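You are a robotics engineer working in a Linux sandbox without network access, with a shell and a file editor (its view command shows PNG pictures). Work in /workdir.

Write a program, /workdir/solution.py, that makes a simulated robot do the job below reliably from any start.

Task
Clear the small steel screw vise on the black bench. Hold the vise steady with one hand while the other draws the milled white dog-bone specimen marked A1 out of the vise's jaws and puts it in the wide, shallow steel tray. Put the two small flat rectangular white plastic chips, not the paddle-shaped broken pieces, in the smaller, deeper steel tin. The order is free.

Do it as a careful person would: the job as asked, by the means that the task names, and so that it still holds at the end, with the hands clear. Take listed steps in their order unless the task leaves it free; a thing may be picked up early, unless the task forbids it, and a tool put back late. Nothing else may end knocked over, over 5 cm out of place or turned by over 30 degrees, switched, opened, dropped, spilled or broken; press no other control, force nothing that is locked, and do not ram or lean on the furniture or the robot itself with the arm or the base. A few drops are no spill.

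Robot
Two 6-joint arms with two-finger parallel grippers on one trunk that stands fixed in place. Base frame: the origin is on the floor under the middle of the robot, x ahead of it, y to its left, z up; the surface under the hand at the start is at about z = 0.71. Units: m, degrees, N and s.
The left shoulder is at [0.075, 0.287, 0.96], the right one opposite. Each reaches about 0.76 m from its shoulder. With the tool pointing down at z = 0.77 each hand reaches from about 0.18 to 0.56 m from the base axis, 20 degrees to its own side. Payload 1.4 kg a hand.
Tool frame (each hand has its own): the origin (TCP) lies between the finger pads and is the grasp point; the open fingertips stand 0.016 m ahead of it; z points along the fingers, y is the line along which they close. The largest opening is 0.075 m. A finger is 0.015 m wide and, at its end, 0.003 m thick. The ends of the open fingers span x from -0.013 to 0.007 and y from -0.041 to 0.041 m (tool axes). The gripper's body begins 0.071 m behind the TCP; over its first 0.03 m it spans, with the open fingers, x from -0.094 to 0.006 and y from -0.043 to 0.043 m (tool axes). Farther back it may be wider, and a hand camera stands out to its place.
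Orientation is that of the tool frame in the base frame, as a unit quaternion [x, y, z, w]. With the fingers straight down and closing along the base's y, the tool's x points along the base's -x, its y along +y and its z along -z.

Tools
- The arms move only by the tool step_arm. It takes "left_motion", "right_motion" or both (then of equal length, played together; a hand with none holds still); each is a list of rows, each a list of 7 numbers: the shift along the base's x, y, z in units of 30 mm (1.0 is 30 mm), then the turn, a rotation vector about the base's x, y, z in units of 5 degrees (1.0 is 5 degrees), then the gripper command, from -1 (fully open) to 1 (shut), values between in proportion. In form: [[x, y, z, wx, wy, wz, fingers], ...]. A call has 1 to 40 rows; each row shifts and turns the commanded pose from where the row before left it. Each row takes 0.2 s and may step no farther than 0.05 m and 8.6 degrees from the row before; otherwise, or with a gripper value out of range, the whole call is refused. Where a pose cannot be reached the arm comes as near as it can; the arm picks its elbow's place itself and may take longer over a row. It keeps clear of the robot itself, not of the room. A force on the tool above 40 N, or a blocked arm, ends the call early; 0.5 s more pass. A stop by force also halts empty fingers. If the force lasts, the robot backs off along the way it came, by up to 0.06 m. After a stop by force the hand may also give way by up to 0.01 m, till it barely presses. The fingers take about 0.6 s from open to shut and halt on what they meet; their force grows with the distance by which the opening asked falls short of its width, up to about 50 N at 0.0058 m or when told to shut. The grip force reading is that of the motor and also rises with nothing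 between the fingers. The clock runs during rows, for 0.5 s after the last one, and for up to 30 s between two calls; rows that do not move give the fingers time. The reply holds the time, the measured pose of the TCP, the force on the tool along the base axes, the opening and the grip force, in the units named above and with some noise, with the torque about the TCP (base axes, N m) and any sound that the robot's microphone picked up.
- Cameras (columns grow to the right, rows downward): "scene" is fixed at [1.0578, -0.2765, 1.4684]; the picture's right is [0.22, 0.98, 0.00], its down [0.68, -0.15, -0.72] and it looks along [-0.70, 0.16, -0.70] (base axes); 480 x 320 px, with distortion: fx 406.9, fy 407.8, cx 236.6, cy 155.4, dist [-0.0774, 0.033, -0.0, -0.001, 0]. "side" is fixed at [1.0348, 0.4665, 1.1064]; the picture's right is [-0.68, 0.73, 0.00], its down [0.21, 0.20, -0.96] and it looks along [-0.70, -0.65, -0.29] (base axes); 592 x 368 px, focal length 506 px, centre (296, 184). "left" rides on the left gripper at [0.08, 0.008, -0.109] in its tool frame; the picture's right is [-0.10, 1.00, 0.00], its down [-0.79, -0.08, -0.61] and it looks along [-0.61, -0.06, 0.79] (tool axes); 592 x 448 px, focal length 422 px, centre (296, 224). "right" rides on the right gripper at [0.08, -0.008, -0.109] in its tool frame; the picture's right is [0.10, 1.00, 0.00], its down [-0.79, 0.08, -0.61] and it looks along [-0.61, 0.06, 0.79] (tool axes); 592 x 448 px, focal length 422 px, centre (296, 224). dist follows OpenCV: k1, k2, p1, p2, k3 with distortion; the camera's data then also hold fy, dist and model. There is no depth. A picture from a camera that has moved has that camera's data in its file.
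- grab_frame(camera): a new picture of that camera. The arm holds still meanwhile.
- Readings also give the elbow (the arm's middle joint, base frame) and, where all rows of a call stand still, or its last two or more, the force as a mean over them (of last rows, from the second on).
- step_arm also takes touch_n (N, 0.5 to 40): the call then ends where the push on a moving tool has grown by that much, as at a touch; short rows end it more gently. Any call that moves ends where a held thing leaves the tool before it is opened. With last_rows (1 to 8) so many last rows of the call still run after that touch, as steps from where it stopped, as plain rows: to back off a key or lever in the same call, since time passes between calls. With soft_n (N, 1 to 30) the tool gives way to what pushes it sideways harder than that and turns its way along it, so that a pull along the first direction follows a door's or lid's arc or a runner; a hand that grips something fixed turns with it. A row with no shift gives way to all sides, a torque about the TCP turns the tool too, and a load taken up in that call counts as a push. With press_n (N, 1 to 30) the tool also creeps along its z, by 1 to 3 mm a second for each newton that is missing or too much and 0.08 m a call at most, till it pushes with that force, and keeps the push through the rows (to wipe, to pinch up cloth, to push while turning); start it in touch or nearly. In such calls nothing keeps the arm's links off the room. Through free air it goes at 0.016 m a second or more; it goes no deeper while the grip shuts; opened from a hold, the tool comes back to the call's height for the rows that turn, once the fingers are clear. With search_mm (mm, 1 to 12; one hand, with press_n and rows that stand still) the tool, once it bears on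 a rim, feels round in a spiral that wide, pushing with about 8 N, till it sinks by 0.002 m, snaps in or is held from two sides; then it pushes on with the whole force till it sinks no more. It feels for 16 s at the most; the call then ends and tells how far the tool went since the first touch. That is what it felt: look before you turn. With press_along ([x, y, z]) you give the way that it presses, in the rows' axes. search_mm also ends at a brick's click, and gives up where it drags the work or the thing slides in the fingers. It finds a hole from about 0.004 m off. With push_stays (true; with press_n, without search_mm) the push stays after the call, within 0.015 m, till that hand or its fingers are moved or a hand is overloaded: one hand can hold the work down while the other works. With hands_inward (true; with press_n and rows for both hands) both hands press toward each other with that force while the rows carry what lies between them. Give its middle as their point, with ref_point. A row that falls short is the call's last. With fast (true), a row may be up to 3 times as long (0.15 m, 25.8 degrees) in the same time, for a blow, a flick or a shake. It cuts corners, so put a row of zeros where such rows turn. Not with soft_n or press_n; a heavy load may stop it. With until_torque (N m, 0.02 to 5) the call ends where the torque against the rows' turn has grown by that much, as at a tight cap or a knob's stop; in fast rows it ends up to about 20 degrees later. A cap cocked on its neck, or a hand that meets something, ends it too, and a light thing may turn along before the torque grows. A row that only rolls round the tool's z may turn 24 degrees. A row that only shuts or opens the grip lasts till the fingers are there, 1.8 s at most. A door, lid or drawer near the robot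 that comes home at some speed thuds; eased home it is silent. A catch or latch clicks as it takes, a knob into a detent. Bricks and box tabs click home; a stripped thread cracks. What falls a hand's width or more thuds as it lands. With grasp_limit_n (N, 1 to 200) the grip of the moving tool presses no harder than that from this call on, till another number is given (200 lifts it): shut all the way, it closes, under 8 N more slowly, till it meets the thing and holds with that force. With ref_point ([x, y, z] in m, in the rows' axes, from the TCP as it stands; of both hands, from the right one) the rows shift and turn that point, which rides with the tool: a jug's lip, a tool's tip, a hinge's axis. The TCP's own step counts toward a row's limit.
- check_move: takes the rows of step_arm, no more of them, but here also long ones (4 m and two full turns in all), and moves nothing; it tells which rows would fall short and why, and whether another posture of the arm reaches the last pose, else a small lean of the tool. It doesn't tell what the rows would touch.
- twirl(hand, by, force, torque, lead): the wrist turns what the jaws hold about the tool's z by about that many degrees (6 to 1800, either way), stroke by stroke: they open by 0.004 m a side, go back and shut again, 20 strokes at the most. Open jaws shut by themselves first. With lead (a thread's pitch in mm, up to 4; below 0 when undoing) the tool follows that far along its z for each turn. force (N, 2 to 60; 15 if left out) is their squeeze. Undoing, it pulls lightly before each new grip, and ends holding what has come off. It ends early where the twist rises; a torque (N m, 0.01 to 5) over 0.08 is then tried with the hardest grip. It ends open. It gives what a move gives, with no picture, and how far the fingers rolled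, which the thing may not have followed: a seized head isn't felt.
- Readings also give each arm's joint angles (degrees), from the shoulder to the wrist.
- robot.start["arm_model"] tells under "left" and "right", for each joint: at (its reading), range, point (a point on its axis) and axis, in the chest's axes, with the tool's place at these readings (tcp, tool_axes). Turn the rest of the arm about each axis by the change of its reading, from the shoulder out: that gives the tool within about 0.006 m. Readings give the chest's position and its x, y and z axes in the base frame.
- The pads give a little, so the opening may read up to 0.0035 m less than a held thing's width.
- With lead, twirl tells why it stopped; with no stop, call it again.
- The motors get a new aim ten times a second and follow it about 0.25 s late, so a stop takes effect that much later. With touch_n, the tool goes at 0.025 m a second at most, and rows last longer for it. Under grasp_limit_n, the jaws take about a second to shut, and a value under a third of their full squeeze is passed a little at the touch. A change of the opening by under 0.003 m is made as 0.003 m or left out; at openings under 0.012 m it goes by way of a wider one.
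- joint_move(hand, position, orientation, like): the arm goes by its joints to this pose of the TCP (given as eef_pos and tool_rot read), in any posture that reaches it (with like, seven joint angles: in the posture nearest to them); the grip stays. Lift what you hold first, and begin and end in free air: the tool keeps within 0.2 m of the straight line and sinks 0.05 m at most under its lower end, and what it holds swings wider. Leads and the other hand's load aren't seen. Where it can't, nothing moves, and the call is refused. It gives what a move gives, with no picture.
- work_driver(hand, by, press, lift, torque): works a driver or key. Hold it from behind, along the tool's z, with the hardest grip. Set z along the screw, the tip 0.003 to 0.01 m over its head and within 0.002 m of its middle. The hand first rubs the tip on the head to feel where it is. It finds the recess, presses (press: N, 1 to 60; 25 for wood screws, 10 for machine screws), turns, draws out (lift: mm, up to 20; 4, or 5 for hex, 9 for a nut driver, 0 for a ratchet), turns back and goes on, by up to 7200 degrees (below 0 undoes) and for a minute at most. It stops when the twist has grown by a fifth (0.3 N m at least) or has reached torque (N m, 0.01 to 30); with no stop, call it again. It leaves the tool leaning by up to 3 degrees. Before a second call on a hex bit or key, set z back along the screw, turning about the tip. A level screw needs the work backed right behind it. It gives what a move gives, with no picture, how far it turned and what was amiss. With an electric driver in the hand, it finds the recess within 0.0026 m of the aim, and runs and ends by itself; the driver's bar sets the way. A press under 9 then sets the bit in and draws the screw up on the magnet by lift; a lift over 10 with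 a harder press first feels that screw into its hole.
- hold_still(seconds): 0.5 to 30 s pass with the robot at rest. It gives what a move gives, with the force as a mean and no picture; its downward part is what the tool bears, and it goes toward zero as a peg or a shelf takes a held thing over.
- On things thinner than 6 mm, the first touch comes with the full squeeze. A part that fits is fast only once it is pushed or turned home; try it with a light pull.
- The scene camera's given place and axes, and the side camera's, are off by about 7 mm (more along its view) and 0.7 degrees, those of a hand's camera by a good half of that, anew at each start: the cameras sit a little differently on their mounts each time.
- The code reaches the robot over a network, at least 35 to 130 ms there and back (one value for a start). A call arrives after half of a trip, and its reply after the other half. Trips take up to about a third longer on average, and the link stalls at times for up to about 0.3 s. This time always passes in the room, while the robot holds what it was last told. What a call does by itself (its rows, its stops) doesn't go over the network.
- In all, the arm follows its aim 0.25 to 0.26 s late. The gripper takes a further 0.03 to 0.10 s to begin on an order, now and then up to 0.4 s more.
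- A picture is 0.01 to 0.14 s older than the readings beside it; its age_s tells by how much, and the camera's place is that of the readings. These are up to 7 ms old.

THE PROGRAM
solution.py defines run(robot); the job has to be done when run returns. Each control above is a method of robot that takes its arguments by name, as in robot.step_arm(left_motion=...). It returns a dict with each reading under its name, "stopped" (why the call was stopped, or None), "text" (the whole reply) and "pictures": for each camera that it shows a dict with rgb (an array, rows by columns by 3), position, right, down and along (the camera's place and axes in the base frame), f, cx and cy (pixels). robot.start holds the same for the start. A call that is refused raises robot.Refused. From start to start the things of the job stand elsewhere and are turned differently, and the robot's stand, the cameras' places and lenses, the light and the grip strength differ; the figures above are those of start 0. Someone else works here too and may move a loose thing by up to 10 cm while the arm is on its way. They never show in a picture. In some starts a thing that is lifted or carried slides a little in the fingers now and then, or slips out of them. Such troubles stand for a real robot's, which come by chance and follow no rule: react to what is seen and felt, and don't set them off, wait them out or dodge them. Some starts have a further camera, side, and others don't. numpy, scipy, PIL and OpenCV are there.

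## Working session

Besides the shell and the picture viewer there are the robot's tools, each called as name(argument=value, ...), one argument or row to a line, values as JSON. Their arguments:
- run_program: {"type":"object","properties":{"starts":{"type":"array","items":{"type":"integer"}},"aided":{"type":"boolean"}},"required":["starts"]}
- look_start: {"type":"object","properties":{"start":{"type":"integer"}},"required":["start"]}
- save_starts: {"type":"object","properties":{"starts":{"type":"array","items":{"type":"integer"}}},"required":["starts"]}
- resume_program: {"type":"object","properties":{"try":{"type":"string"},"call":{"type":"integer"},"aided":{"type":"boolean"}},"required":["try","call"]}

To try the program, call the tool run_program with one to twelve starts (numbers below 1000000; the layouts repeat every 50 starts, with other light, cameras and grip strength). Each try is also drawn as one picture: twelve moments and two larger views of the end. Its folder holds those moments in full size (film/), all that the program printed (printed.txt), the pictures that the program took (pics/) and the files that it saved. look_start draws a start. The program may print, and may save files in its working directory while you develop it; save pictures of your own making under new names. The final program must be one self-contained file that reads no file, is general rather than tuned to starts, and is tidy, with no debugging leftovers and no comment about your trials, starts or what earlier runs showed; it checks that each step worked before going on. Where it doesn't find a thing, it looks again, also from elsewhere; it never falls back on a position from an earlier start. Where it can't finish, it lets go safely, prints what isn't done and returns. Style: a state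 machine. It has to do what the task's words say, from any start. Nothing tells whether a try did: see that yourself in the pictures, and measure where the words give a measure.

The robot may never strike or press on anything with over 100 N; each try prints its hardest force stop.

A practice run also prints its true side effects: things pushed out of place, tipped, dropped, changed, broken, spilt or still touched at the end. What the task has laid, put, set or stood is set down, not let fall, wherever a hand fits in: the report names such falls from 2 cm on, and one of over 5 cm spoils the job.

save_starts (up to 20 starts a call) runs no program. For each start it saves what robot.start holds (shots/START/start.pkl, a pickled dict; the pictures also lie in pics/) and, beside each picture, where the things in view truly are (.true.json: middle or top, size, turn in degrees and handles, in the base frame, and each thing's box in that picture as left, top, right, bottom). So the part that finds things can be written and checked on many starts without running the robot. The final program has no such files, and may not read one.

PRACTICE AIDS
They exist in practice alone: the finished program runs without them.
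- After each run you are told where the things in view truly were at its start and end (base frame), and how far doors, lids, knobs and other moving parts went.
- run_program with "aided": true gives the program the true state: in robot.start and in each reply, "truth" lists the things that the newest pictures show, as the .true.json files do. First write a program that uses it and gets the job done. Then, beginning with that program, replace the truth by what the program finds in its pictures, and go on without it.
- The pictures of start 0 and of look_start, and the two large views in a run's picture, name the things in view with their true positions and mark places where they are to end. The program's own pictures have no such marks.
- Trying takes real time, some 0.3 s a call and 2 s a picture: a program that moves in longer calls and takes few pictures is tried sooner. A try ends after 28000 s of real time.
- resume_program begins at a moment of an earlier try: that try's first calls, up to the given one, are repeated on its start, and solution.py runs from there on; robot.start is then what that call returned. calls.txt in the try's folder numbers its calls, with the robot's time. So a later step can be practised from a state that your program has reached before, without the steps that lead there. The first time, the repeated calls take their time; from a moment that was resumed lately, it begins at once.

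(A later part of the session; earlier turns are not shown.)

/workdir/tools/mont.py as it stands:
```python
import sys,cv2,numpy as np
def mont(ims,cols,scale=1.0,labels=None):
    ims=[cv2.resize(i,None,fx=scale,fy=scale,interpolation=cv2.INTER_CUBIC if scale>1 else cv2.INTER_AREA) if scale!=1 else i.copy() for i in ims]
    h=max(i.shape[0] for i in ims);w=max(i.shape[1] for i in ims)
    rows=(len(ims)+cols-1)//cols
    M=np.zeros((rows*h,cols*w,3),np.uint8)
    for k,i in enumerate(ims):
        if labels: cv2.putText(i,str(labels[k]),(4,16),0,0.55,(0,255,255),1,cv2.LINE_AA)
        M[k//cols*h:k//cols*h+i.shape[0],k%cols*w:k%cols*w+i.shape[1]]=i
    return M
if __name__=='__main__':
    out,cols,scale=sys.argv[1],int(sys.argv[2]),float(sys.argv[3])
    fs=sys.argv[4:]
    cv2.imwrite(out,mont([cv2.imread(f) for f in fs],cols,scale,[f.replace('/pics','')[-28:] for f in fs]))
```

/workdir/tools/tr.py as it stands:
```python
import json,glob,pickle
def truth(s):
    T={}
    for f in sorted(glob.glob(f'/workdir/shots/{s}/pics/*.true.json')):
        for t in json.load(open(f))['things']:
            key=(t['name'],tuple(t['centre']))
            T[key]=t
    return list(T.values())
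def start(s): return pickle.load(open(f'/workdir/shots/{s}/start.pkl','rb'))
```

View /workdir/v/b.png

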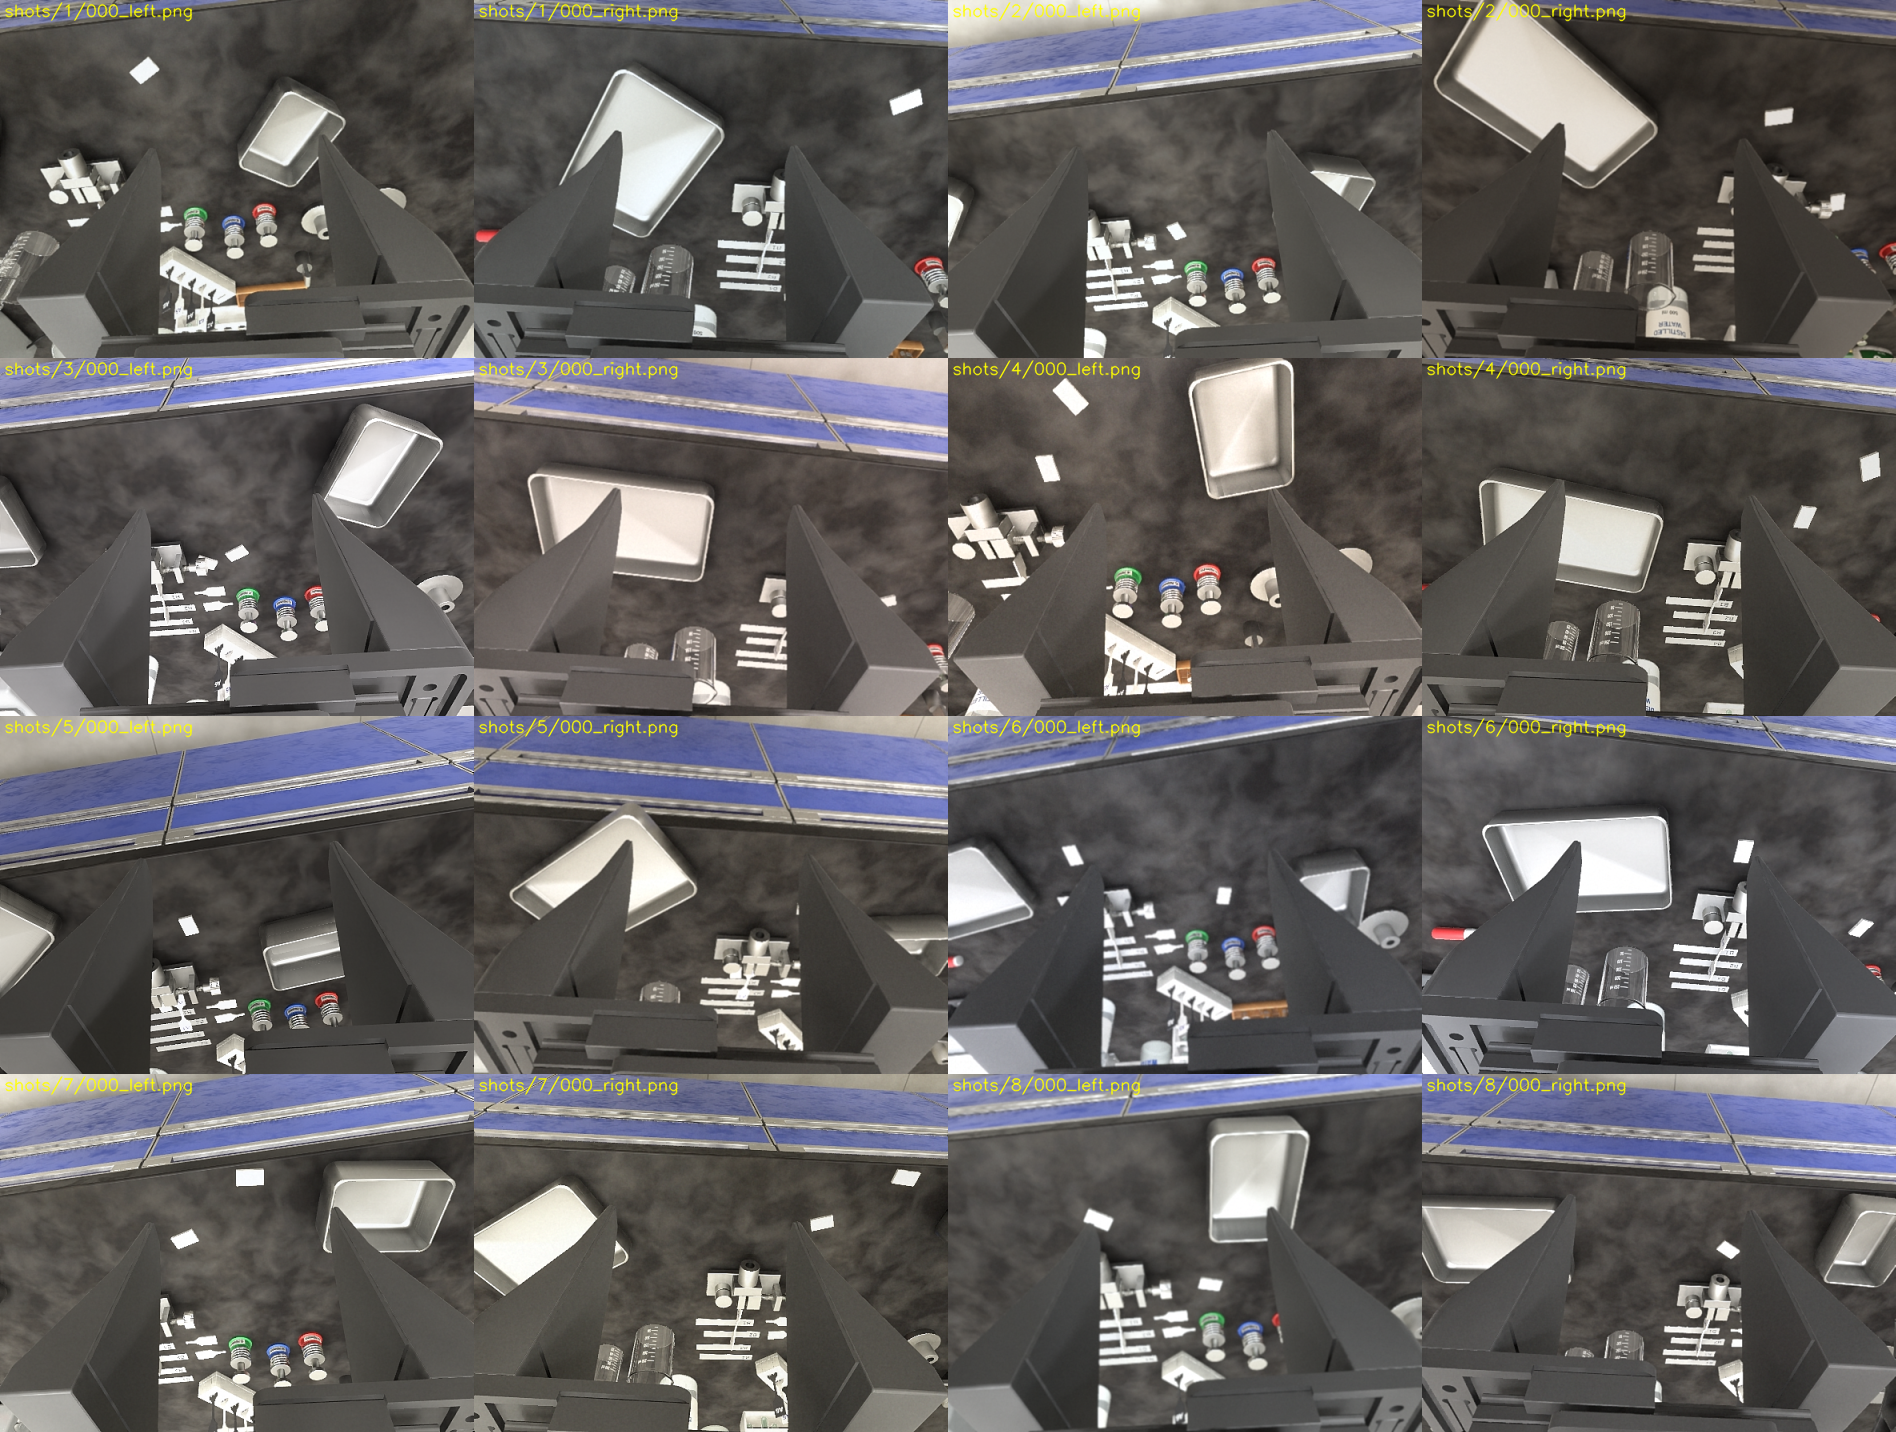

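```bash
cd /workdir; cat > tools/geo.py <<'E'
import numpy as np,cv2
from scipy.spatial.transform import Rotation as Rot
def proj(p,P):
    P=np.atleast_2d(P)-p['position']
    x=P@p['right'];y=P@p['down'];z=P@p['along']
    x=x/z;y=y/z
    if 'dist' in p:
        k1,k2,p1,p2,k3=p['dist'];r2=x*x+y*y;d=1+k1*r2+k2*r2**2+k3*r2**3
        x,y=x*d+2*p1*x*y+p2*(r2+2*x*x),y*d+p1*(r2+2*y*y)+2*p2*x*y
    return np.c_[p['cx']+p['f']*x,p['cy']+p.get('fy',p['f'])*y]
E
cat > /tmp/b.py <<'E'
import sys;sys.path.insert(0,'tools')
from tr import *;from mont import mont;from geo import *
ims=[];L=[]
for s in range(30):
    S=start(s);p=S['pictures']['side']
    for h in ['left','right']:
        t=np.array(S[h+'_eef_pos']);R=Rot.from_quat(S[h+'_tool_rot']).as_matrix()
        c=proj(p,t+R@[0,0,-0.09])[0]
        if not(70<c[0]<520 and 70<c[1]<300): continue
        d=np.linalg.norm(t-p['position'])
        k=5*d/0.8
        M=np.array([[k,0,320-k*c[0]],[0,k,320-k*c[1]]])
        im=cv2.warpAffine(p['rgb'][...,::-1],M,(640,640),flags=cv2.INTER_CUBIC)
        im=(255*(im/255.)**0.6).astype(np.uint8)
        for P in [t,S['pictures'][h]['position']]:
            u=proj(p,P)[0]*k+M[:,2];cv2.circle(im,(int(u[0]),int(u[1])),4,(0,0,255),1)
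        ims.append(im);L.append((s,h,round(d,2),np.round(p['along'],1).tolist()))
print(L)
idx=np.argsort([l[2] for l in L])[:6]
cv2.imwrite('v/a.png',mont([ims[i] for i in idx],3,1,[L[i] for i in idx]))
E
python3 /tmp/b.py
```

```text
[(4, 'left', np.float64(1.41), [0.1, 1.0, -0.2]), (4, 'right', np.float64(1.06), [0.1, 1.0, -0.2]), (6, 'right', np.float64(1.02), [0.0, 1.0, -0.3]), (7, 'left', np.float64(0.75), [-0.2, -0.9, -0.3]), (9, 'left', np.float64(0.77), [-0.2, -0.9, -0.4]), (13, 'left', np.float64(0.83), [-0.6, -0.7, -0.3]), (15, 'right', np.float64(0.84), [0.4, 0.9, -0.2]), (16, 'left', np.float64(1.31), [0.5, 0.8, -0.2]), (16, 'right', np.float64(1.11), [0.5, 0.8, -0.2]), (17, 'left', np.float64(1.51), [-0.0, 1.0, -0.3]), (17, 'right', np.float64(1.18), [-0.0, 1.0, -0.3]), (18, 'left', np.float64(1.33), [0.4, 0.9, -0.2]), (18, 'right', np.float64(1.04), [0.4, 0.9, -0.2]), (22, 'right', np.float64(1.1), [0.0, 0.9, -0.4]), (23, 'left', np.float64(0.7), [0.0, -0.9, -0.3]), (25, 'right', np.float64(1.09), [-0.2, 0.9, -0.3]), (26, 'left', np.float64(0.68), [-0.1, -0.9, -0.3]), (27, 'left', np.float64(0.98), [0.6, 0.8, -0.2]), (27, 'right', np.float64(0.76), [0.6, 0.8, -0.2])]
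```

View /workdir/v/a.png

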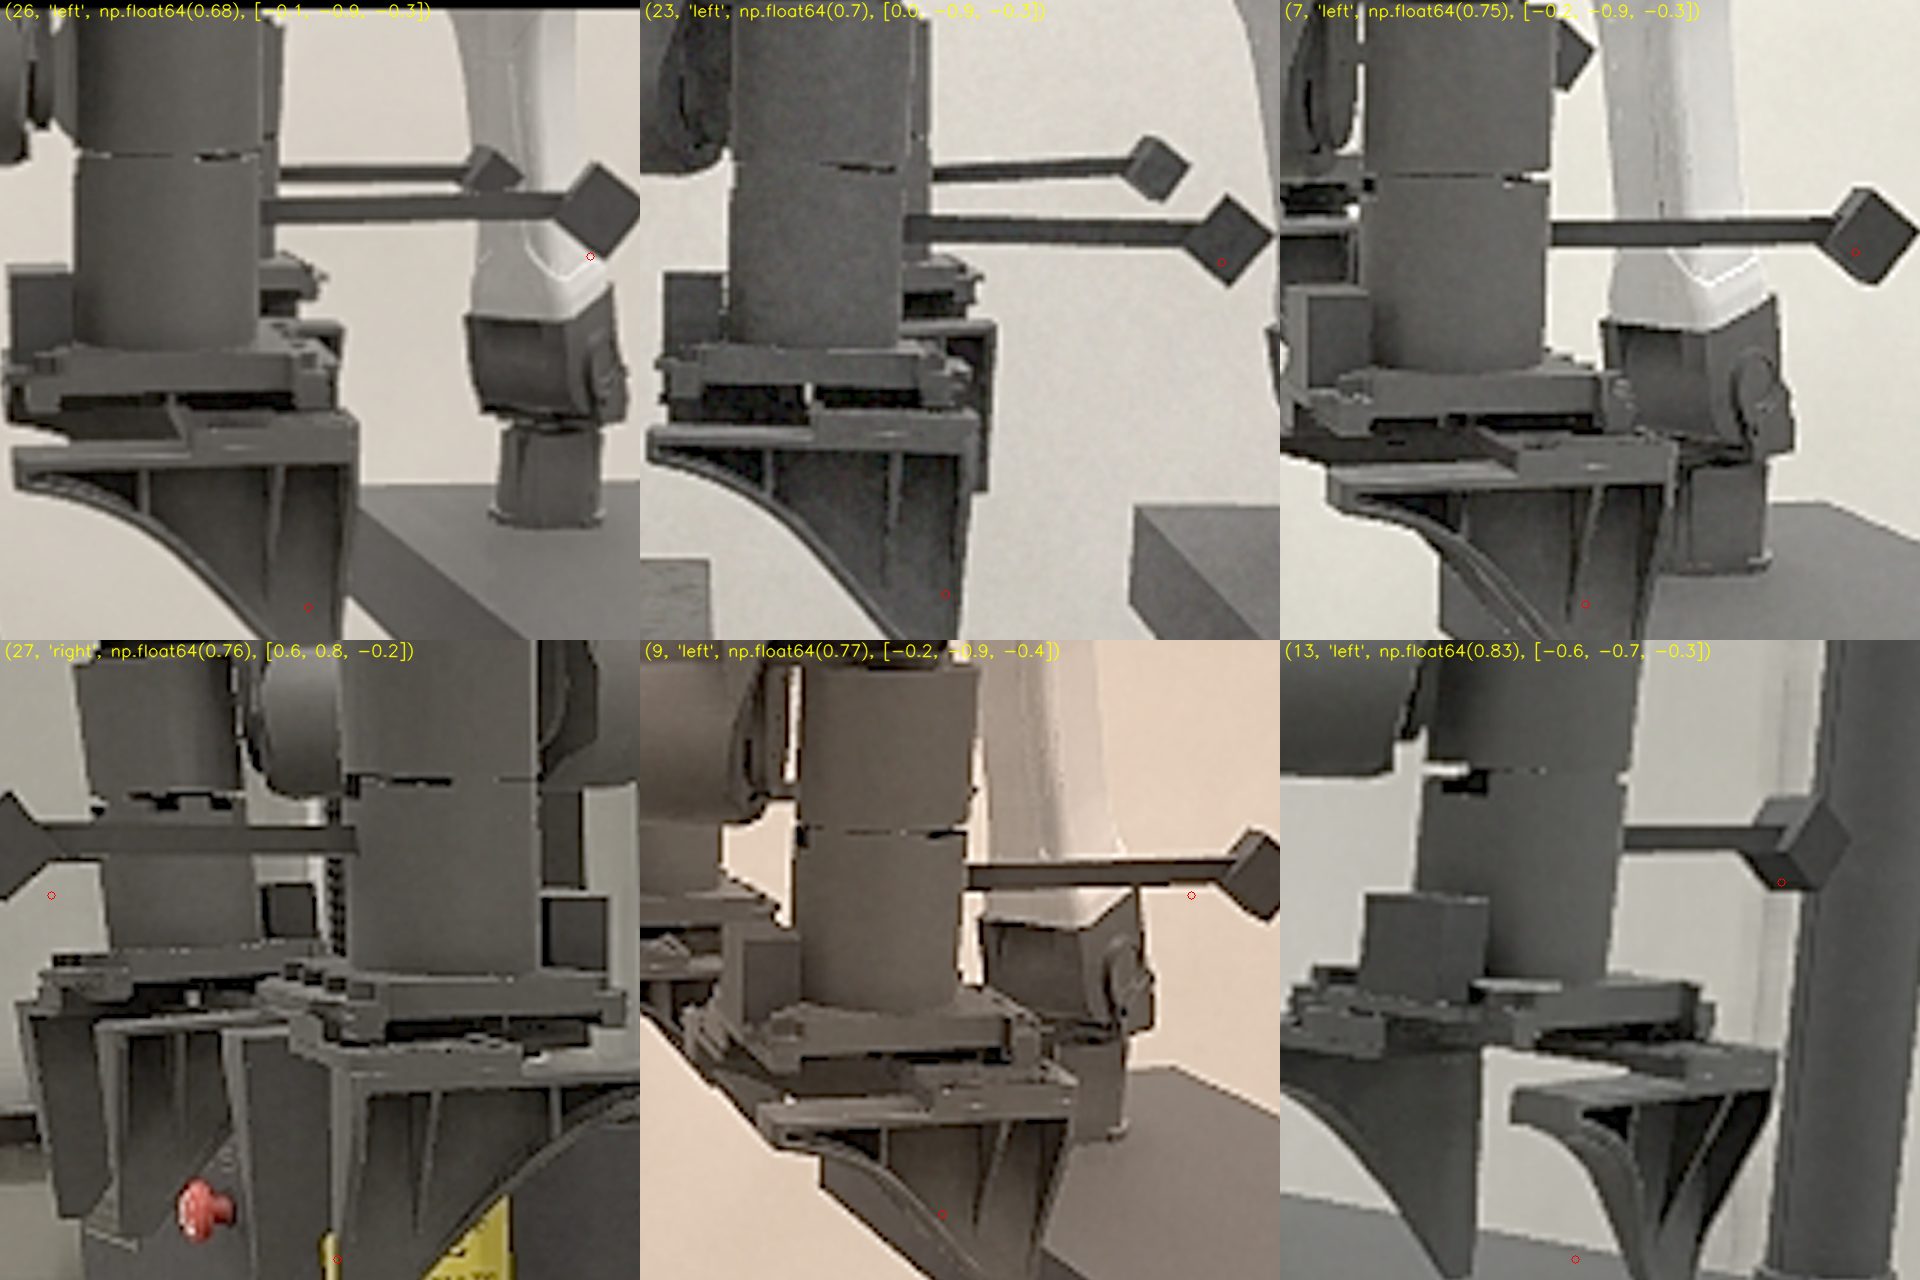

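```bash
cd /workdir; cat > solution.py <<'E'
import numpy as np, pickle, time
from scipy.spatial.transform import Rotation as Rot
def tool(yaw=0,tilt=0,az=0):
    R0=np.diag([-1.,1,-1])
    a=np.radians(az)
    return Rot.from_rotvec(np.radians(tilt)*np.array([np.sin(a),-np.cos(a),0])).as_matrix()@Rot.from_euler('z',yaw,degrees=True).as_matrix()@R0
def run(robot):
    last=[robot.start]; log=[]
    def pose(h):
        r=last[0];return np.array(r[h+'_eef_pos']),Rot.from_quat(r[h+'_tool_rot']).as_matrix()
    def rows(h,p,R,g,n=None):
        p0,R0=pose(h);d=np.array(p)-p0;w=Rot.from_matrix(R@R0.T).as_rotvec(degrees=True)
        n=n or int(max(np.linalg.norm(d)/0.025,np.linalg.norm(w)/6))+1
        return [list(d/n/0.03)+list(w/n/5)+[g]]*n
    def go(h,p,R,g=-1,**k):
        t=time.time()
        r=robot.step_arm(**{h+'_motion':rows(h,p,R,g)+[[0]*6+[g]]*2},**k);last[0]=r
        p1,R1=pose(h)
        print(h,np.round(p,3),'err',np.round(p1-p,4),np.round(Rot.from_matrix(R1@R.T).as_rotvec(degrees=True),1),r['stopped'],r[h+'_contact_force'],r[h+'_joint angles'],list(r.get('pictures',{})),round(time.time()-t,1),r['clock'])
        return r
    def grab(c):
        r=robot.grab_frame(camera=c);log.append((dict(last[0],pictures=None),dict(r)));return r
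    r=go('right',[0.50,-0.12,0.86],tool(15,10,15));print(r['text'])
    r=grab('right');print(r.keys(),r['text'])
    for i in range(3):
        r=robot.step_arm(right_motion=[[0]*6+[-1]]*2);last[0]=r;print(r['right_eef_pos'],r['right_contact_force'],r['clock'])
    print(robot.check_move(right_motion=rows('right',[0.7,-0.05,0.75],tool(15,10,15),-1,5)))
    go('right',[0.54,-0.08,0.82],tool(15,15,20));grab('right')
    go('right',[0.58,-0.06,0.81],tool(10,30,20));grab('right');grab('side')
    go('right',[0.58,-0.06,0.81],tool(10,30,20),1);grab('right')
    go('right',[0.58,-0.06,0.81],tool(10,30,20),0);grab('right')
    go('right',[0.50,-0.12,0.82],tool(80,10,20));grab('right')
    go('right',[0.40,-0.2,0.9],tool(0,0,20))
    go('left',[0.50,0.0,0.84],tool(-90,15,-30));grab('left')
    go('left',[0.50,-0.04,0.82],tool(-30,20,-30));grab('left');grab('side')
    go('left',[0.45,0.1,0.9],tool(-90,0,-30));grab('left');grab('right')
    pickle.dump(log,open('log.pkl','wb'))
E
```

```text
(no output)
```

run_program(
  starts=[0],
  aided=true,
)

```text
start 0: the program ran to its end; ended at 29 s after 26 calls; force stops 0; side effects: none; picture: runs/004_start0/film.png
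truly, at the start (base frame, m): lower grip middle [0.557, -0.053, 0.732], turned -90.0 degrees; dog-bone specimen middle [0.644, -0.051, 0.721], turned -94.0 degrees; steel sample tray middle [0.465, -0.401, 0.727], turned 15.0 degrees; plastic offcut middle [0.415, -0.055, 0.712], turned 65.0 degrees; scrap tin middle [0.522, 0.197, 0.735], turned 163.0 degrees; plastic offcut middle [0.43, 0.074, 0.712], turned 125.0 degrees; lower grip jaw middle [0.58, -0.038, 0.739], slid to 0.002 (shut 0.0, open 0.006); lower grip clamp screw middle [0.579, 0.027, 0.74], turned to 480.0 degrees (shut 0.0, open 1320.0); medium lab beaker middle [0.71, -0.19, 0.757], turned -80.0 degrees; first strip end middle [0.67, -0.096, 0.711], turned to 0.0 degrees (shut 0.0, open 90.0); marker pen middle [0.671, -0.403, 0.719], turned -176.0 degrees; aluminium strip middle [0.67, -0.046, 0.711], turned -90.0 degrees; second strip end middle [0.701, -0.081, 0.711], turned to 0.0 degrees (shut 0.0, open 90.0); specimen half middle [0.694, -0.055, 0.722], turned -94.0 degrees; small lab beaker middle [0.761, -0.279, 0.748], turned -120.0 degrees
truly, at the end (base frame, m): lower grip middle [0.557, -0.053, 0.732], turned -90.0 degrees; dog-bone specimen middle [0.644, -0.051, 0.721], turned -94.0 degrees; steel sample tray middle [0.465, -0.401, 0.727], turned 15.0 degrees; plastic offcut middle [0.415, -0.055, 0.712], turned 65.0 degrees; scrap tin middle [0.522, 0.197, 0.735], turned 163.0 degrees; plastic offcut middle [0.43, 0.074, 0.712], turned 125.0 degrees; lower grip clamp screw middle [0.579, 0.027, 0.74], turned to 480.0 degrees (shut 0.0, open 1320.0); lower grip jaw middle [0.58, -0.038, 0.739], slid to 0.002 (shut 0.0, open 0.006); green buffer plunger middle [0.68, 0.087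, 0.764], slid to -0.0 (shut 0.0, open 0.019); spring buffer middle [0.68, 0.087, 0.73], turned -68.0 degrees; spent specimen piece middle [0.665, 0.025, 0.711], turned 180.0 degrees; red buffer plunger middle [0.688, 0.2, 0.764], slid to -0.0 (shut 0.0, open 0.019); blue buffer plunger middle [0.708, 0.147, 0.764], slid to -0.0 (shut 0.0, open 0.019); spring buffer middle [0.688, 0.2, 0.73], turned -104.0 degrees; spring buffer middle [0.708, 0.147, 0.73], turned -81.0 degrees; spent specimen piece middle [0.7, 0.035, 0.711], turned 5.0 degrees
truly, parts that move: lower grip jaw slides from 0 (shut) to 6 (open) mm: 2 at the start, 2 to 2 on the way, 2 at the end; lower grip clamp screw turns from 0 (shut) to 1320 (open) degrees: 480 at the start, 480 to 480 on the way, 480 at the end; first strip end turns from 0 (shut) to 90 (open) degrees: 0 at the start, 0 to 0 on the way, 0 at the end; second strip end turns from 0 (shut) to 90 (open) degrees: 0 at the start, 0 to 0 on the way, 0 at the end; third strip end turns from 0 (shut) to 90 (open) degrees: 0 at the start, 0 to 0 on the way, 0 at the end; green buffer plunger slides from 0 (shut) to 19 (open) mm: -0 at the start, -0 to -0 on the way, -0 at the end; red buffer plunger slides from 0 (shut) to 19 (open) mm: -0 at the start, -0 to -0 on the way, -0 at the end; blue buffer plunger slides from 0 (shut) to 19 (open) mm: -0 at the start, -0 to -0 on the way, -0 at the end
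 [0.67, -0.071, 0.711], 'now': 0.0, 'shut_open': [0.0, 90.0]}, {'name': 'aluminium strip', 'centre': [0.67, -0.046, 0.711], 'size': [0.05, 0.015, 0.002], 'yaw': -90.0, 'tilt': 0, 'foot_top_z': [0.71, 0.712]}, {'name': 'medium lab beaker', 'centre': [0.71, -0.19, 0.757], 'size': [0.075, 0.071, 0.095], 'yaw': -80.0, 'tilt': 0, 'foot_top_z': [0.71, 0.805]}, {'name': 'specimen half', 'centre': [0.694, -0.055, 0.722], 'size': [0.002, 0.02, 0.05], 'yaw': -94.0, 'tilt': 89, 'foot_top_z': [0.711, 0.732]}, {'name': 'second strip end', 'centre': [0.701, -0.081, 0.711], 'moves': 'turns', 'axis': [-1.0, 0.0, 0.0], 'pivot': [0.701, -0.056, 0.711], 'now': 0.0, 'shut_open': [0.0, 90.0]}, {'name': 'aluminium strip', 'centre': [0.701, -0.031, 0.711], 'size': [0.05, 0.015, 0.002], 'yaw': -90.0, 'tilt': 0, 'foot_top_z': [0.71, 0.712]}, {'name': 'spent specimen piece', 'centre': [0.665, 0.025, 0.711], 'size': [0.02, 0.05, 0.002], 'yaw': 180.0, 'tilt': 0, 'foot_top_z': [0.71, 0.712]}, {'name': 'third strip end', 'centre': [0.738, -0.093, 0.711], 'moves': 'turns', 'axis': [-1.0, 0.0, 0.0], 'pivot': [0.738, -0.068, 0.711], 'now': 0.0, 'shut_open': [0.0, 90.0]}], 'pictures': {}}
right [ 0.54 -0.08  0.82] err [0.0016 0.     0.0014] [-0.3 -0.4  0.7] None [-6.5, -3.7, -0.3] [24.3, 63.7, 0.0, 42.9, 58.3, 91.4, 8.4] [] 2.2 7.2
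right [ 0.58 -0.06  0.81] err [-0.0031 -0.001  -0.0119] [-0.4  1.4  0.3] None [8.2, 3.8, -1.8] [24.3, 59.7, 0.0, 58.6, 33.1, 91.9, 13.6] [] 1.3 8.8
right [ 0.58 -0.06  0.81] err [-0.0005 -0.0002 -0.0031] [-0.1  0.2 -0.2] None [3.9, 0.0, -2.3] [24.4, 58.7, 0.0, 58.9, 32.9, 92.2, 13.9] [] 1.8 10.1
right [ 0.58 -0.06  0.81] err [-0.0004  0.     -0.0011] [-0.2  0.2 -0.3] None [-1.4, -0.4, -1.7] [24.4, 58.6, 0.0, 58.5, 33.3, 92.4, 14.0] [] 1.8 11.3
right [ 0.5  -0.12  0.82] err [0.0037 0.0005 0.0054] [ 1.4  0.5 -0.4] None [5.1, 1.7, -2.1] [26.2, 48.8, 0.0, 70.4, 50.8, 89.6, -53.3] [] 5.3 14.9
right [ 0.4 -0.2  0.9] err [-0.0001  0.001   0.0016] [-0.9  0.3  1.4] None [2.2, 1.3, -0.8] [15.2, 30.0, 0.0, 84.6, 66.0, 90.7, 13.9] [] 5.8 18.7
left [0.5  0.   0.84] err [-0.0024 -0.0001  0.0011] [0.3 0.  0.3] None [-5.8, 4.4, -0.4] [39.0, 58.1, 0.0, 50.4, 56.9, 92.6, -51.1] [] 5.0 22.8
left [ 0.5  -0.04  0.82] err [ 0.0007 -0.0022  0.0027] [-0.2 -0.1 -0.9] None [-7.2, 4.6, -0.4] [38.0, 67.6, 0.0, 35.5, 56.8, 92.4, 6.7] [] 3.7 26.1
left [0.45 0.1  0.9 ] err [ 0.001  -0.0007 -0.0106] [-0.2  0.1  0.6] None [3.8, -3.3, -0.4] [31.9, 46.0, 0.0, 60.9, 73.1, 89.8, -57.5] [] 3.5 29.3
```

```bash
cd /workdir; ls runs/004_start0 runs/004_start0/pics; cut -c1-600 runs/004_start0/printed.txt | head -60; cat runs/004_start0/calls.txt | cut -c1-200 | head; python3 tools/mont.py v/a.png 3 1.08 $(ls runs/004_start0/pics/*.png | grep -v 000_)
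```

```text
runs/004_start0:
calls.txt
film
film.png
log.pkl
pics
printed.txt
solution.py

runs/004_start0/pics:
000_left.json
000_left.png
000_right.json
000_right.png
000_scene.json
000_scene.png
000_side.json
000_side.png
002_right.json
002_right.png
009_right.json
009_right.png
011_right.json
011_right.png
012_side.json
012_side.png
014_right.json
014_right.png
017_right.json
017_right.png
019_right.json
019_right.png
023_left.json
023_left.png
026_left.json
026_left.png
027_side.json
027_side.png
029_left.json
029_left.png
030_right.json
030_right.png
right [ 0.5  -0.12  0.86] err [-0.0008  0.0006  0.004 ] [ 0.5 -0.1 -0.7] None [-6.3, -4.0, -0.5] [22.0, 50.6, 0.0, 57.5, 61.8, 90.9, 7.6] [] 3.8 2.6
clock: 2.6
left_eef_pos: [0.2567, 0.0954, 1.0057]
left_tool_rot: [0.001, 1.0, 0.003, 0.002]
left_contact_force: [0.1, 0.3, -0.3]
left_mean force: [-0.14, 0.17, -0.01]
left_ft_torque: [0.02, 0.01, -0.02]
left_grip_width: 0.0749
left_gripper_force: 0.1
left_joint angles: [40.6, 9.8, 0.0, 88.1, 82.1, 90.4, 40.5]
left_elbow: [0.109, 0.258, 1.2201]
right_eef_pos: [0.4992, -0.1194, 0.864]
right_tool_rot: [-0.124, 0.988, 0.015, 0.088]
right_contact_force: [-6.3, -4.0, -0.5]
right_mean force: [-7.57, -3.61, -1.05]
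right_ft_torque: [0.03, 0.02, -0.03]
right_grip_width: 0.0749
right_gripper_force: 0.1
right_joint angles: [22.0, 50.6, 0.0, 57.5, 61.8, 90.9, 7.6]
right_elbow: [0.2679, -0.216, 1.1269]
right joints allow a turn about the tool's z of: [110.0, -130.0]
chest position: [-0.0, -0.0001, 0.96]
chest axes: [[1.0, 0.0, 0.0], [0.0, 1.0, 0.0], [0.0, 0.0, 1.0]]
dict_keys(['stopped', 'text', 'taken', 'truth', 'pictures']) taken
[0.4993, -0.1194, 0.864] [-4.9, -2.1, -0.6] 3.7
[0.4993, -0.1193, 0.864] [-6.3, -2.8, -0.4] 4.6
[0.4993, -0.1193, 0.864] [-6.4, -2.2, -1.4] 5.6
{'stopped': None, 'text': "right hand would fall short: row 2, 3, 4, 5 (row 2: the arm can't take that pose from this posture; short by 0.046 m and 0.0 degrees; no clear posture reaches the last pose from here)", 'right hand would fall short': "row 2, 3, 4, 5 (row 2: the arm can't take that pose from this posture; short by 0.046 m and 0.0 degrees; no clear posture reaches the last pose from here)", 'truth': [{'name': 'lower grip', 'centre': [0.557, -0.053, 0.732], 'size': [0.109, 0.045, 0.074], 'yaw': -90.0, 'tilt': 90, 'foot_top_z': [0.71, 0.755]}, {'name': 'dog-bone specimen', 'centre': [0.6
right [ 0.54 -0.08  0.82] err [0.0016 0.     0.0014] [-0.3 -0.4  0.7] None [-6.5, -3.7, -0.3] [24.3, 63.7, 0.0, 42.9, 58.3, 91.4, 8.4] [] 2.2 7.2
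right [ 0.58 -0.06  0.81] err [-0.0031 -0.001  -0.0119] [-0.4  1.4  0.3] None [8.2, 3.8, -1.8] [24.3, 59.7, 0.0, 58.6, 33.1, 91.9, 13.6] [] 1.3 8.8
right [ 0.58 -0.06  0.81] err [-0.0005 -0.0002 -0.0031] [-0.1  0.2 -0.2] None [3.9, 0.0, -2.3] [24.4, 58.7, 0.0, 58.9, 32.9, 92.2, 13.9] [] 1.8 10.1
right [ 0.58 -0.06  0.81] err [-0.0004  0.     -0.0011] [-0.2  0.2 -0.3] None [-1.4, -0.4, -1.7] [24.4, 58.6, 0.0, 58.5, 33.3, 92.4, 14.0] [] 1.8 11.3
right [ 0.5  -0.12  0.82] err [0.0037 0.0005 0.0054] [ 1.4  0.5 -0.4] None [5.1, 1.7, -2.1] [26.2, 48.8, 0.0, 70.4, 50.8, 89.6, -53.3] [] 5.3 14.9
right [ 0.4 -0.2  0.9] err [-0.0001  0.001   0.0016] [-0.9  0.3  1.4] None [2.2, 1.3, -0.8] [15.2, 30.0, 0.0, 84.6, 66.0, 90.7, 13.9] [] 5.8 18.7
left [0.5  0.   0.84] err [-0.0024 -0.0001  0.0011] [0.3 0.  0.3] None [-5.8, 4.4, -0.4] [39.0, 58.1, 0.0, 50.4, 56.9, 92.6, -51.1] [] 5.0 22.8
left [ 0.5  -0.04  0.82] err [ 0.0007 -0.0022  0.0027] [-0.2 -0.1 -0.9] None [-7.2, 4.6, -0.4] [38.0, 67.6, 0.0, 35.5, 56.8, 92.4, 6.7] [] 3.7 26.1
left [0.45 0.1  0.9 ] err [ 0.001  -0.0007 -0.0106] [-0.2  0.1  0.6] None [3.8, -3.3, -0.4] [31.9, 46.0, 0.0, 60.9, 73.1, 89.8, -57.5] [] 3.5 29.3
1 2.6 s step_arm
2 2.6 s grab_frame
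3 3.7 s step_arm
4 4.6 s step_arm
5 5.6 s step_arm
6 5.6 s check_move
7 7.2 s step_arm
8 7.2 s grab_frame
9 8.8 s step_arm
10 8.8 s grab_frame
```

View /workdir/v/a.png

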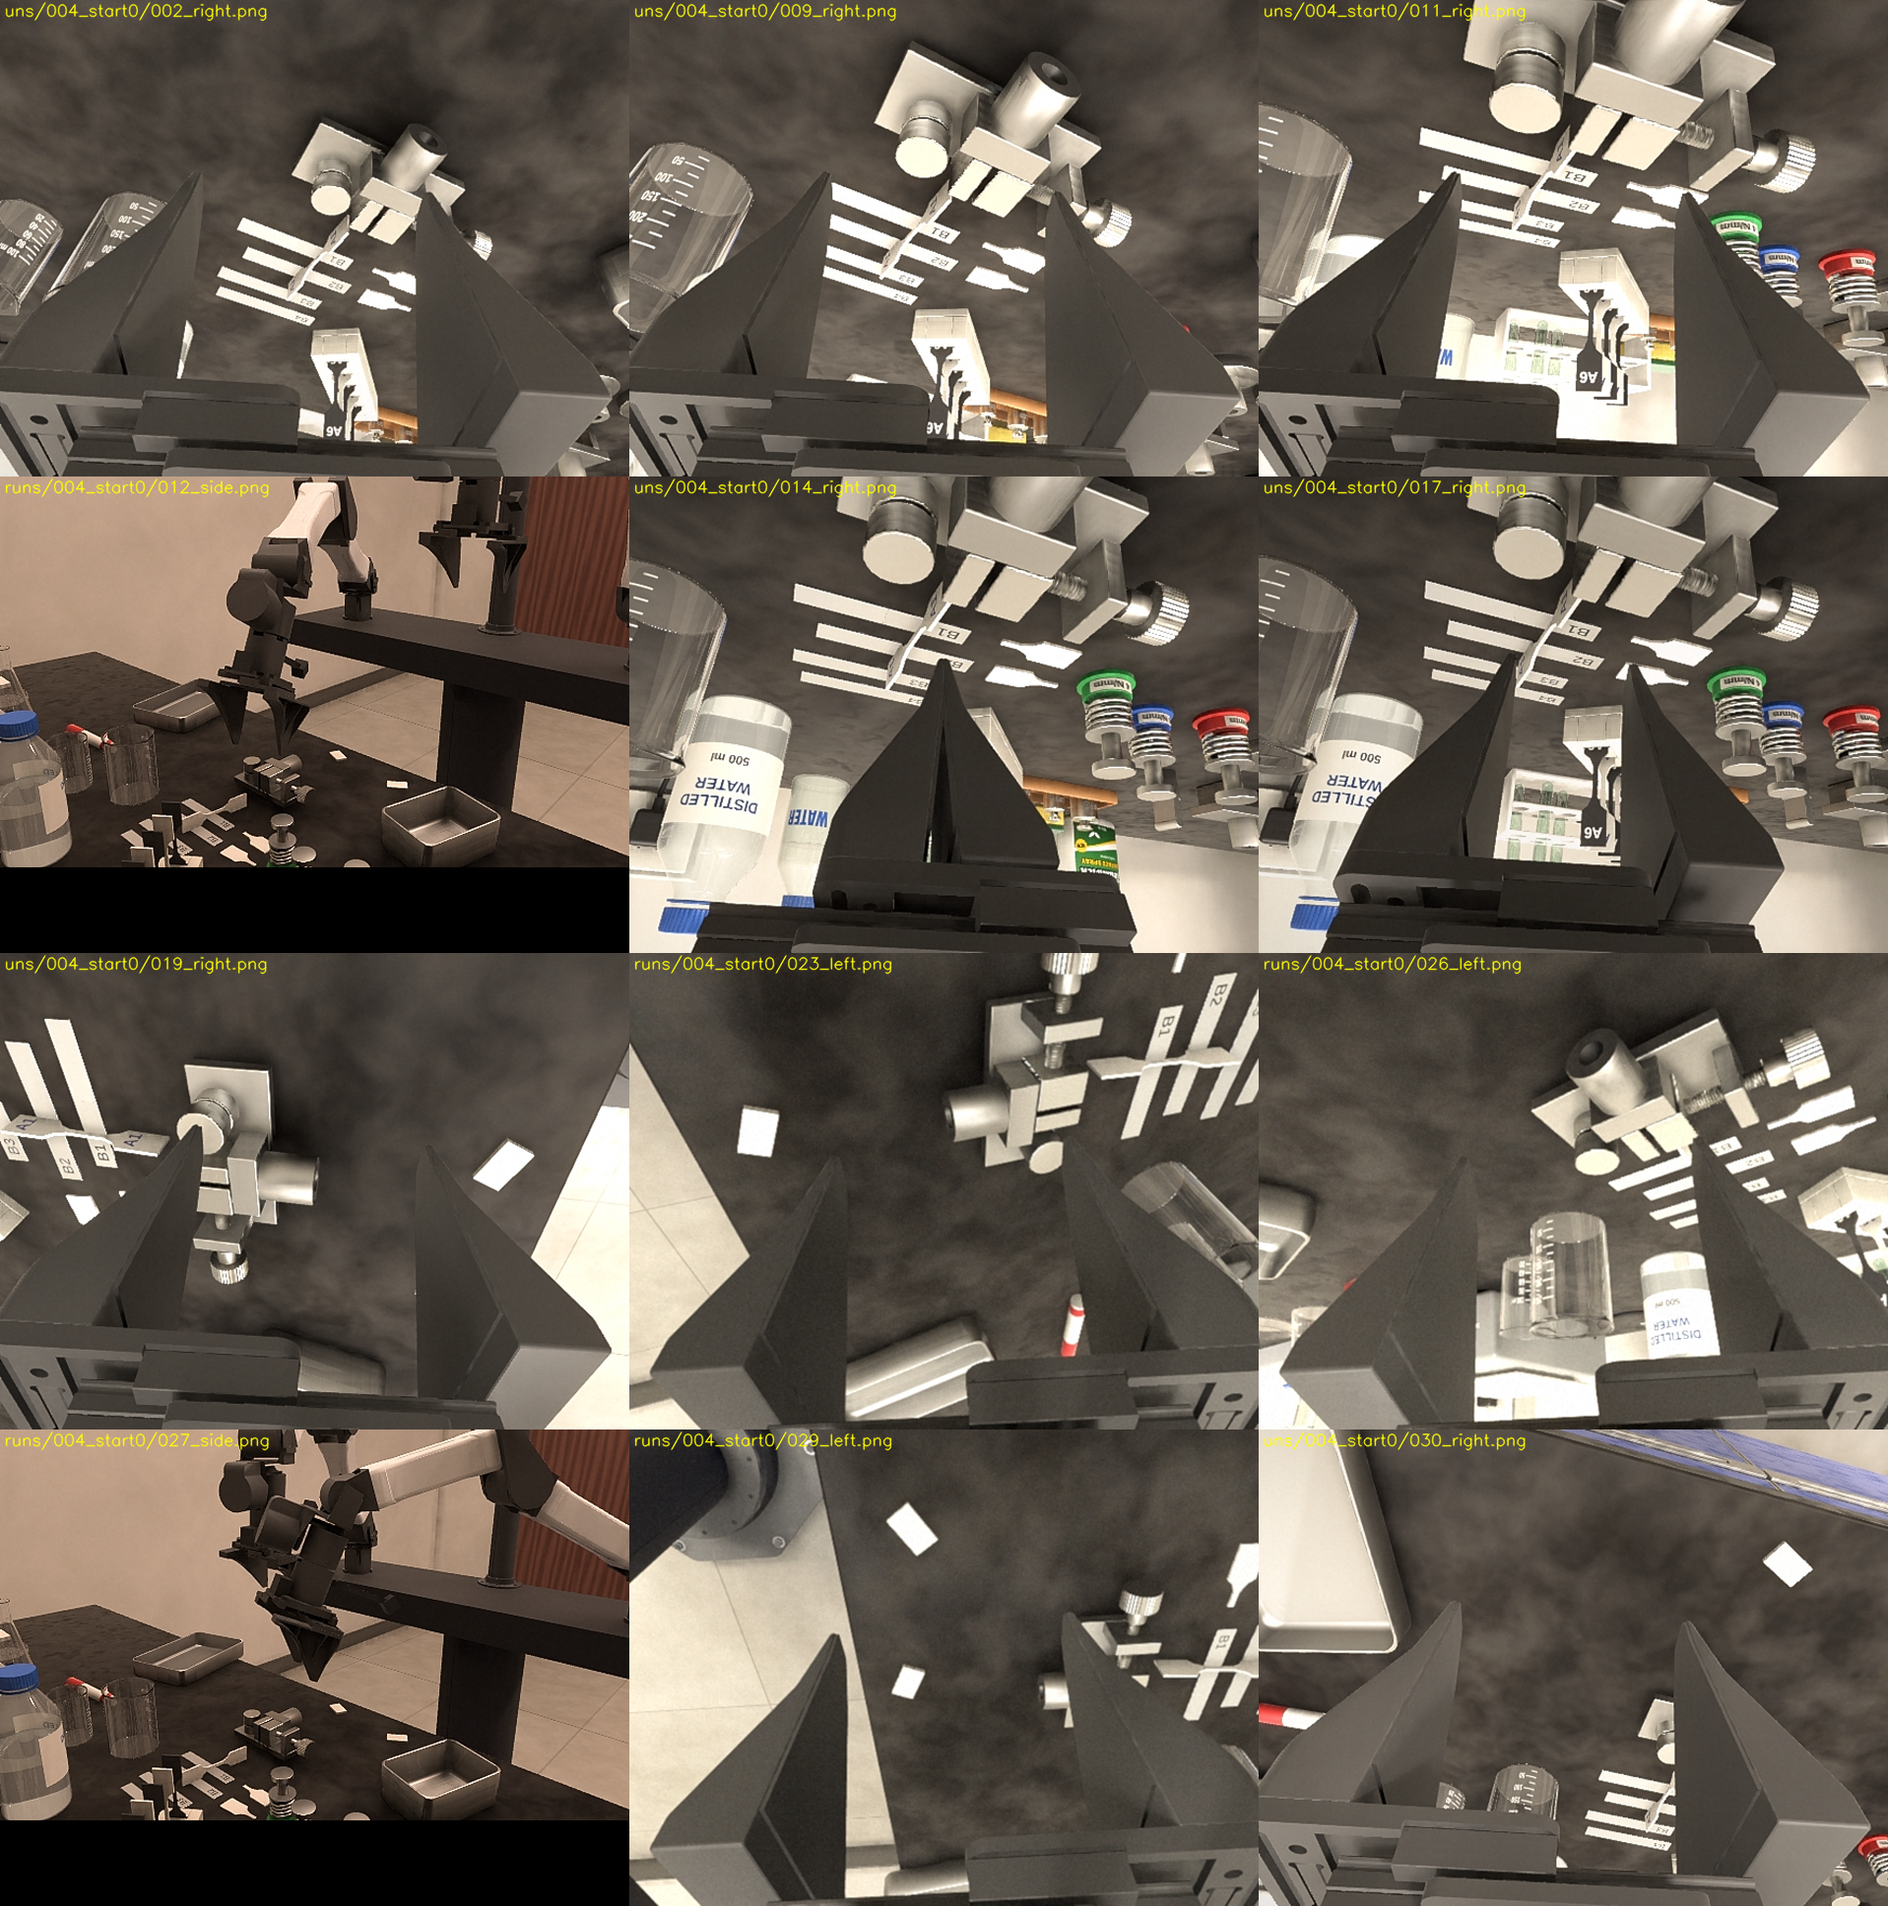

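```bash
cd /workdir; cat > tools/zoom.py <<'E'
import sys,cv2,numpy as np
def zoom(f,x0,y0,x1,y1,k,step=20):
    im=cv2.imread(f) if isinstance(f,str) else f
    M=np.array([[k,0,-(x0-0.5)*k-0.5],[0,k,-(y0-0.5)*k-0.5]],float)
    z=cv2.warpAffine(im,M,(int((x1-x0)*k),int((y1-y0)*k)),flags=cv2.INTER_CUBIC)
    if step:
      for x in range((x0//step+1)*step,x1,step):
        for y in range((y0//step+1)*step,y1,step):
            cv2.drawMarker(z,(int((x-x0+.5)*k),int((y-y0+.5)*k)),(0,0,255),cv2.MARKER_CROSS,5)
        cv2.putText(z,str(x),(int((x-x0)*k)-12,12),0,0.4,(0,255,255),1)
      for y in range((y0//step+1)*step,y1,step): cv2.putText(z,str(y),(0,int((y-y0)*k)+5),0,0.4,(0,255,255),1)
    return z
E
cat > /tmp/b.py <<'E'
import sys;sys.path.insert(0,'tools')
from zoom import *;from mont import mont
d='runs/004_start0/pics/'
cv2.imwrite('v/a.png',mont([zoom(d+'009_right.png',170,25,490,285,3),zoom(d+'019_right.png',0,50,320,320,3),zoom(d+'023_left.png',272,0,592,230,3),zoom(d+'026_left.png',240,40,560,270,3)],2))
E
python3 /tmp/b.py
```

```text
(no output)
```

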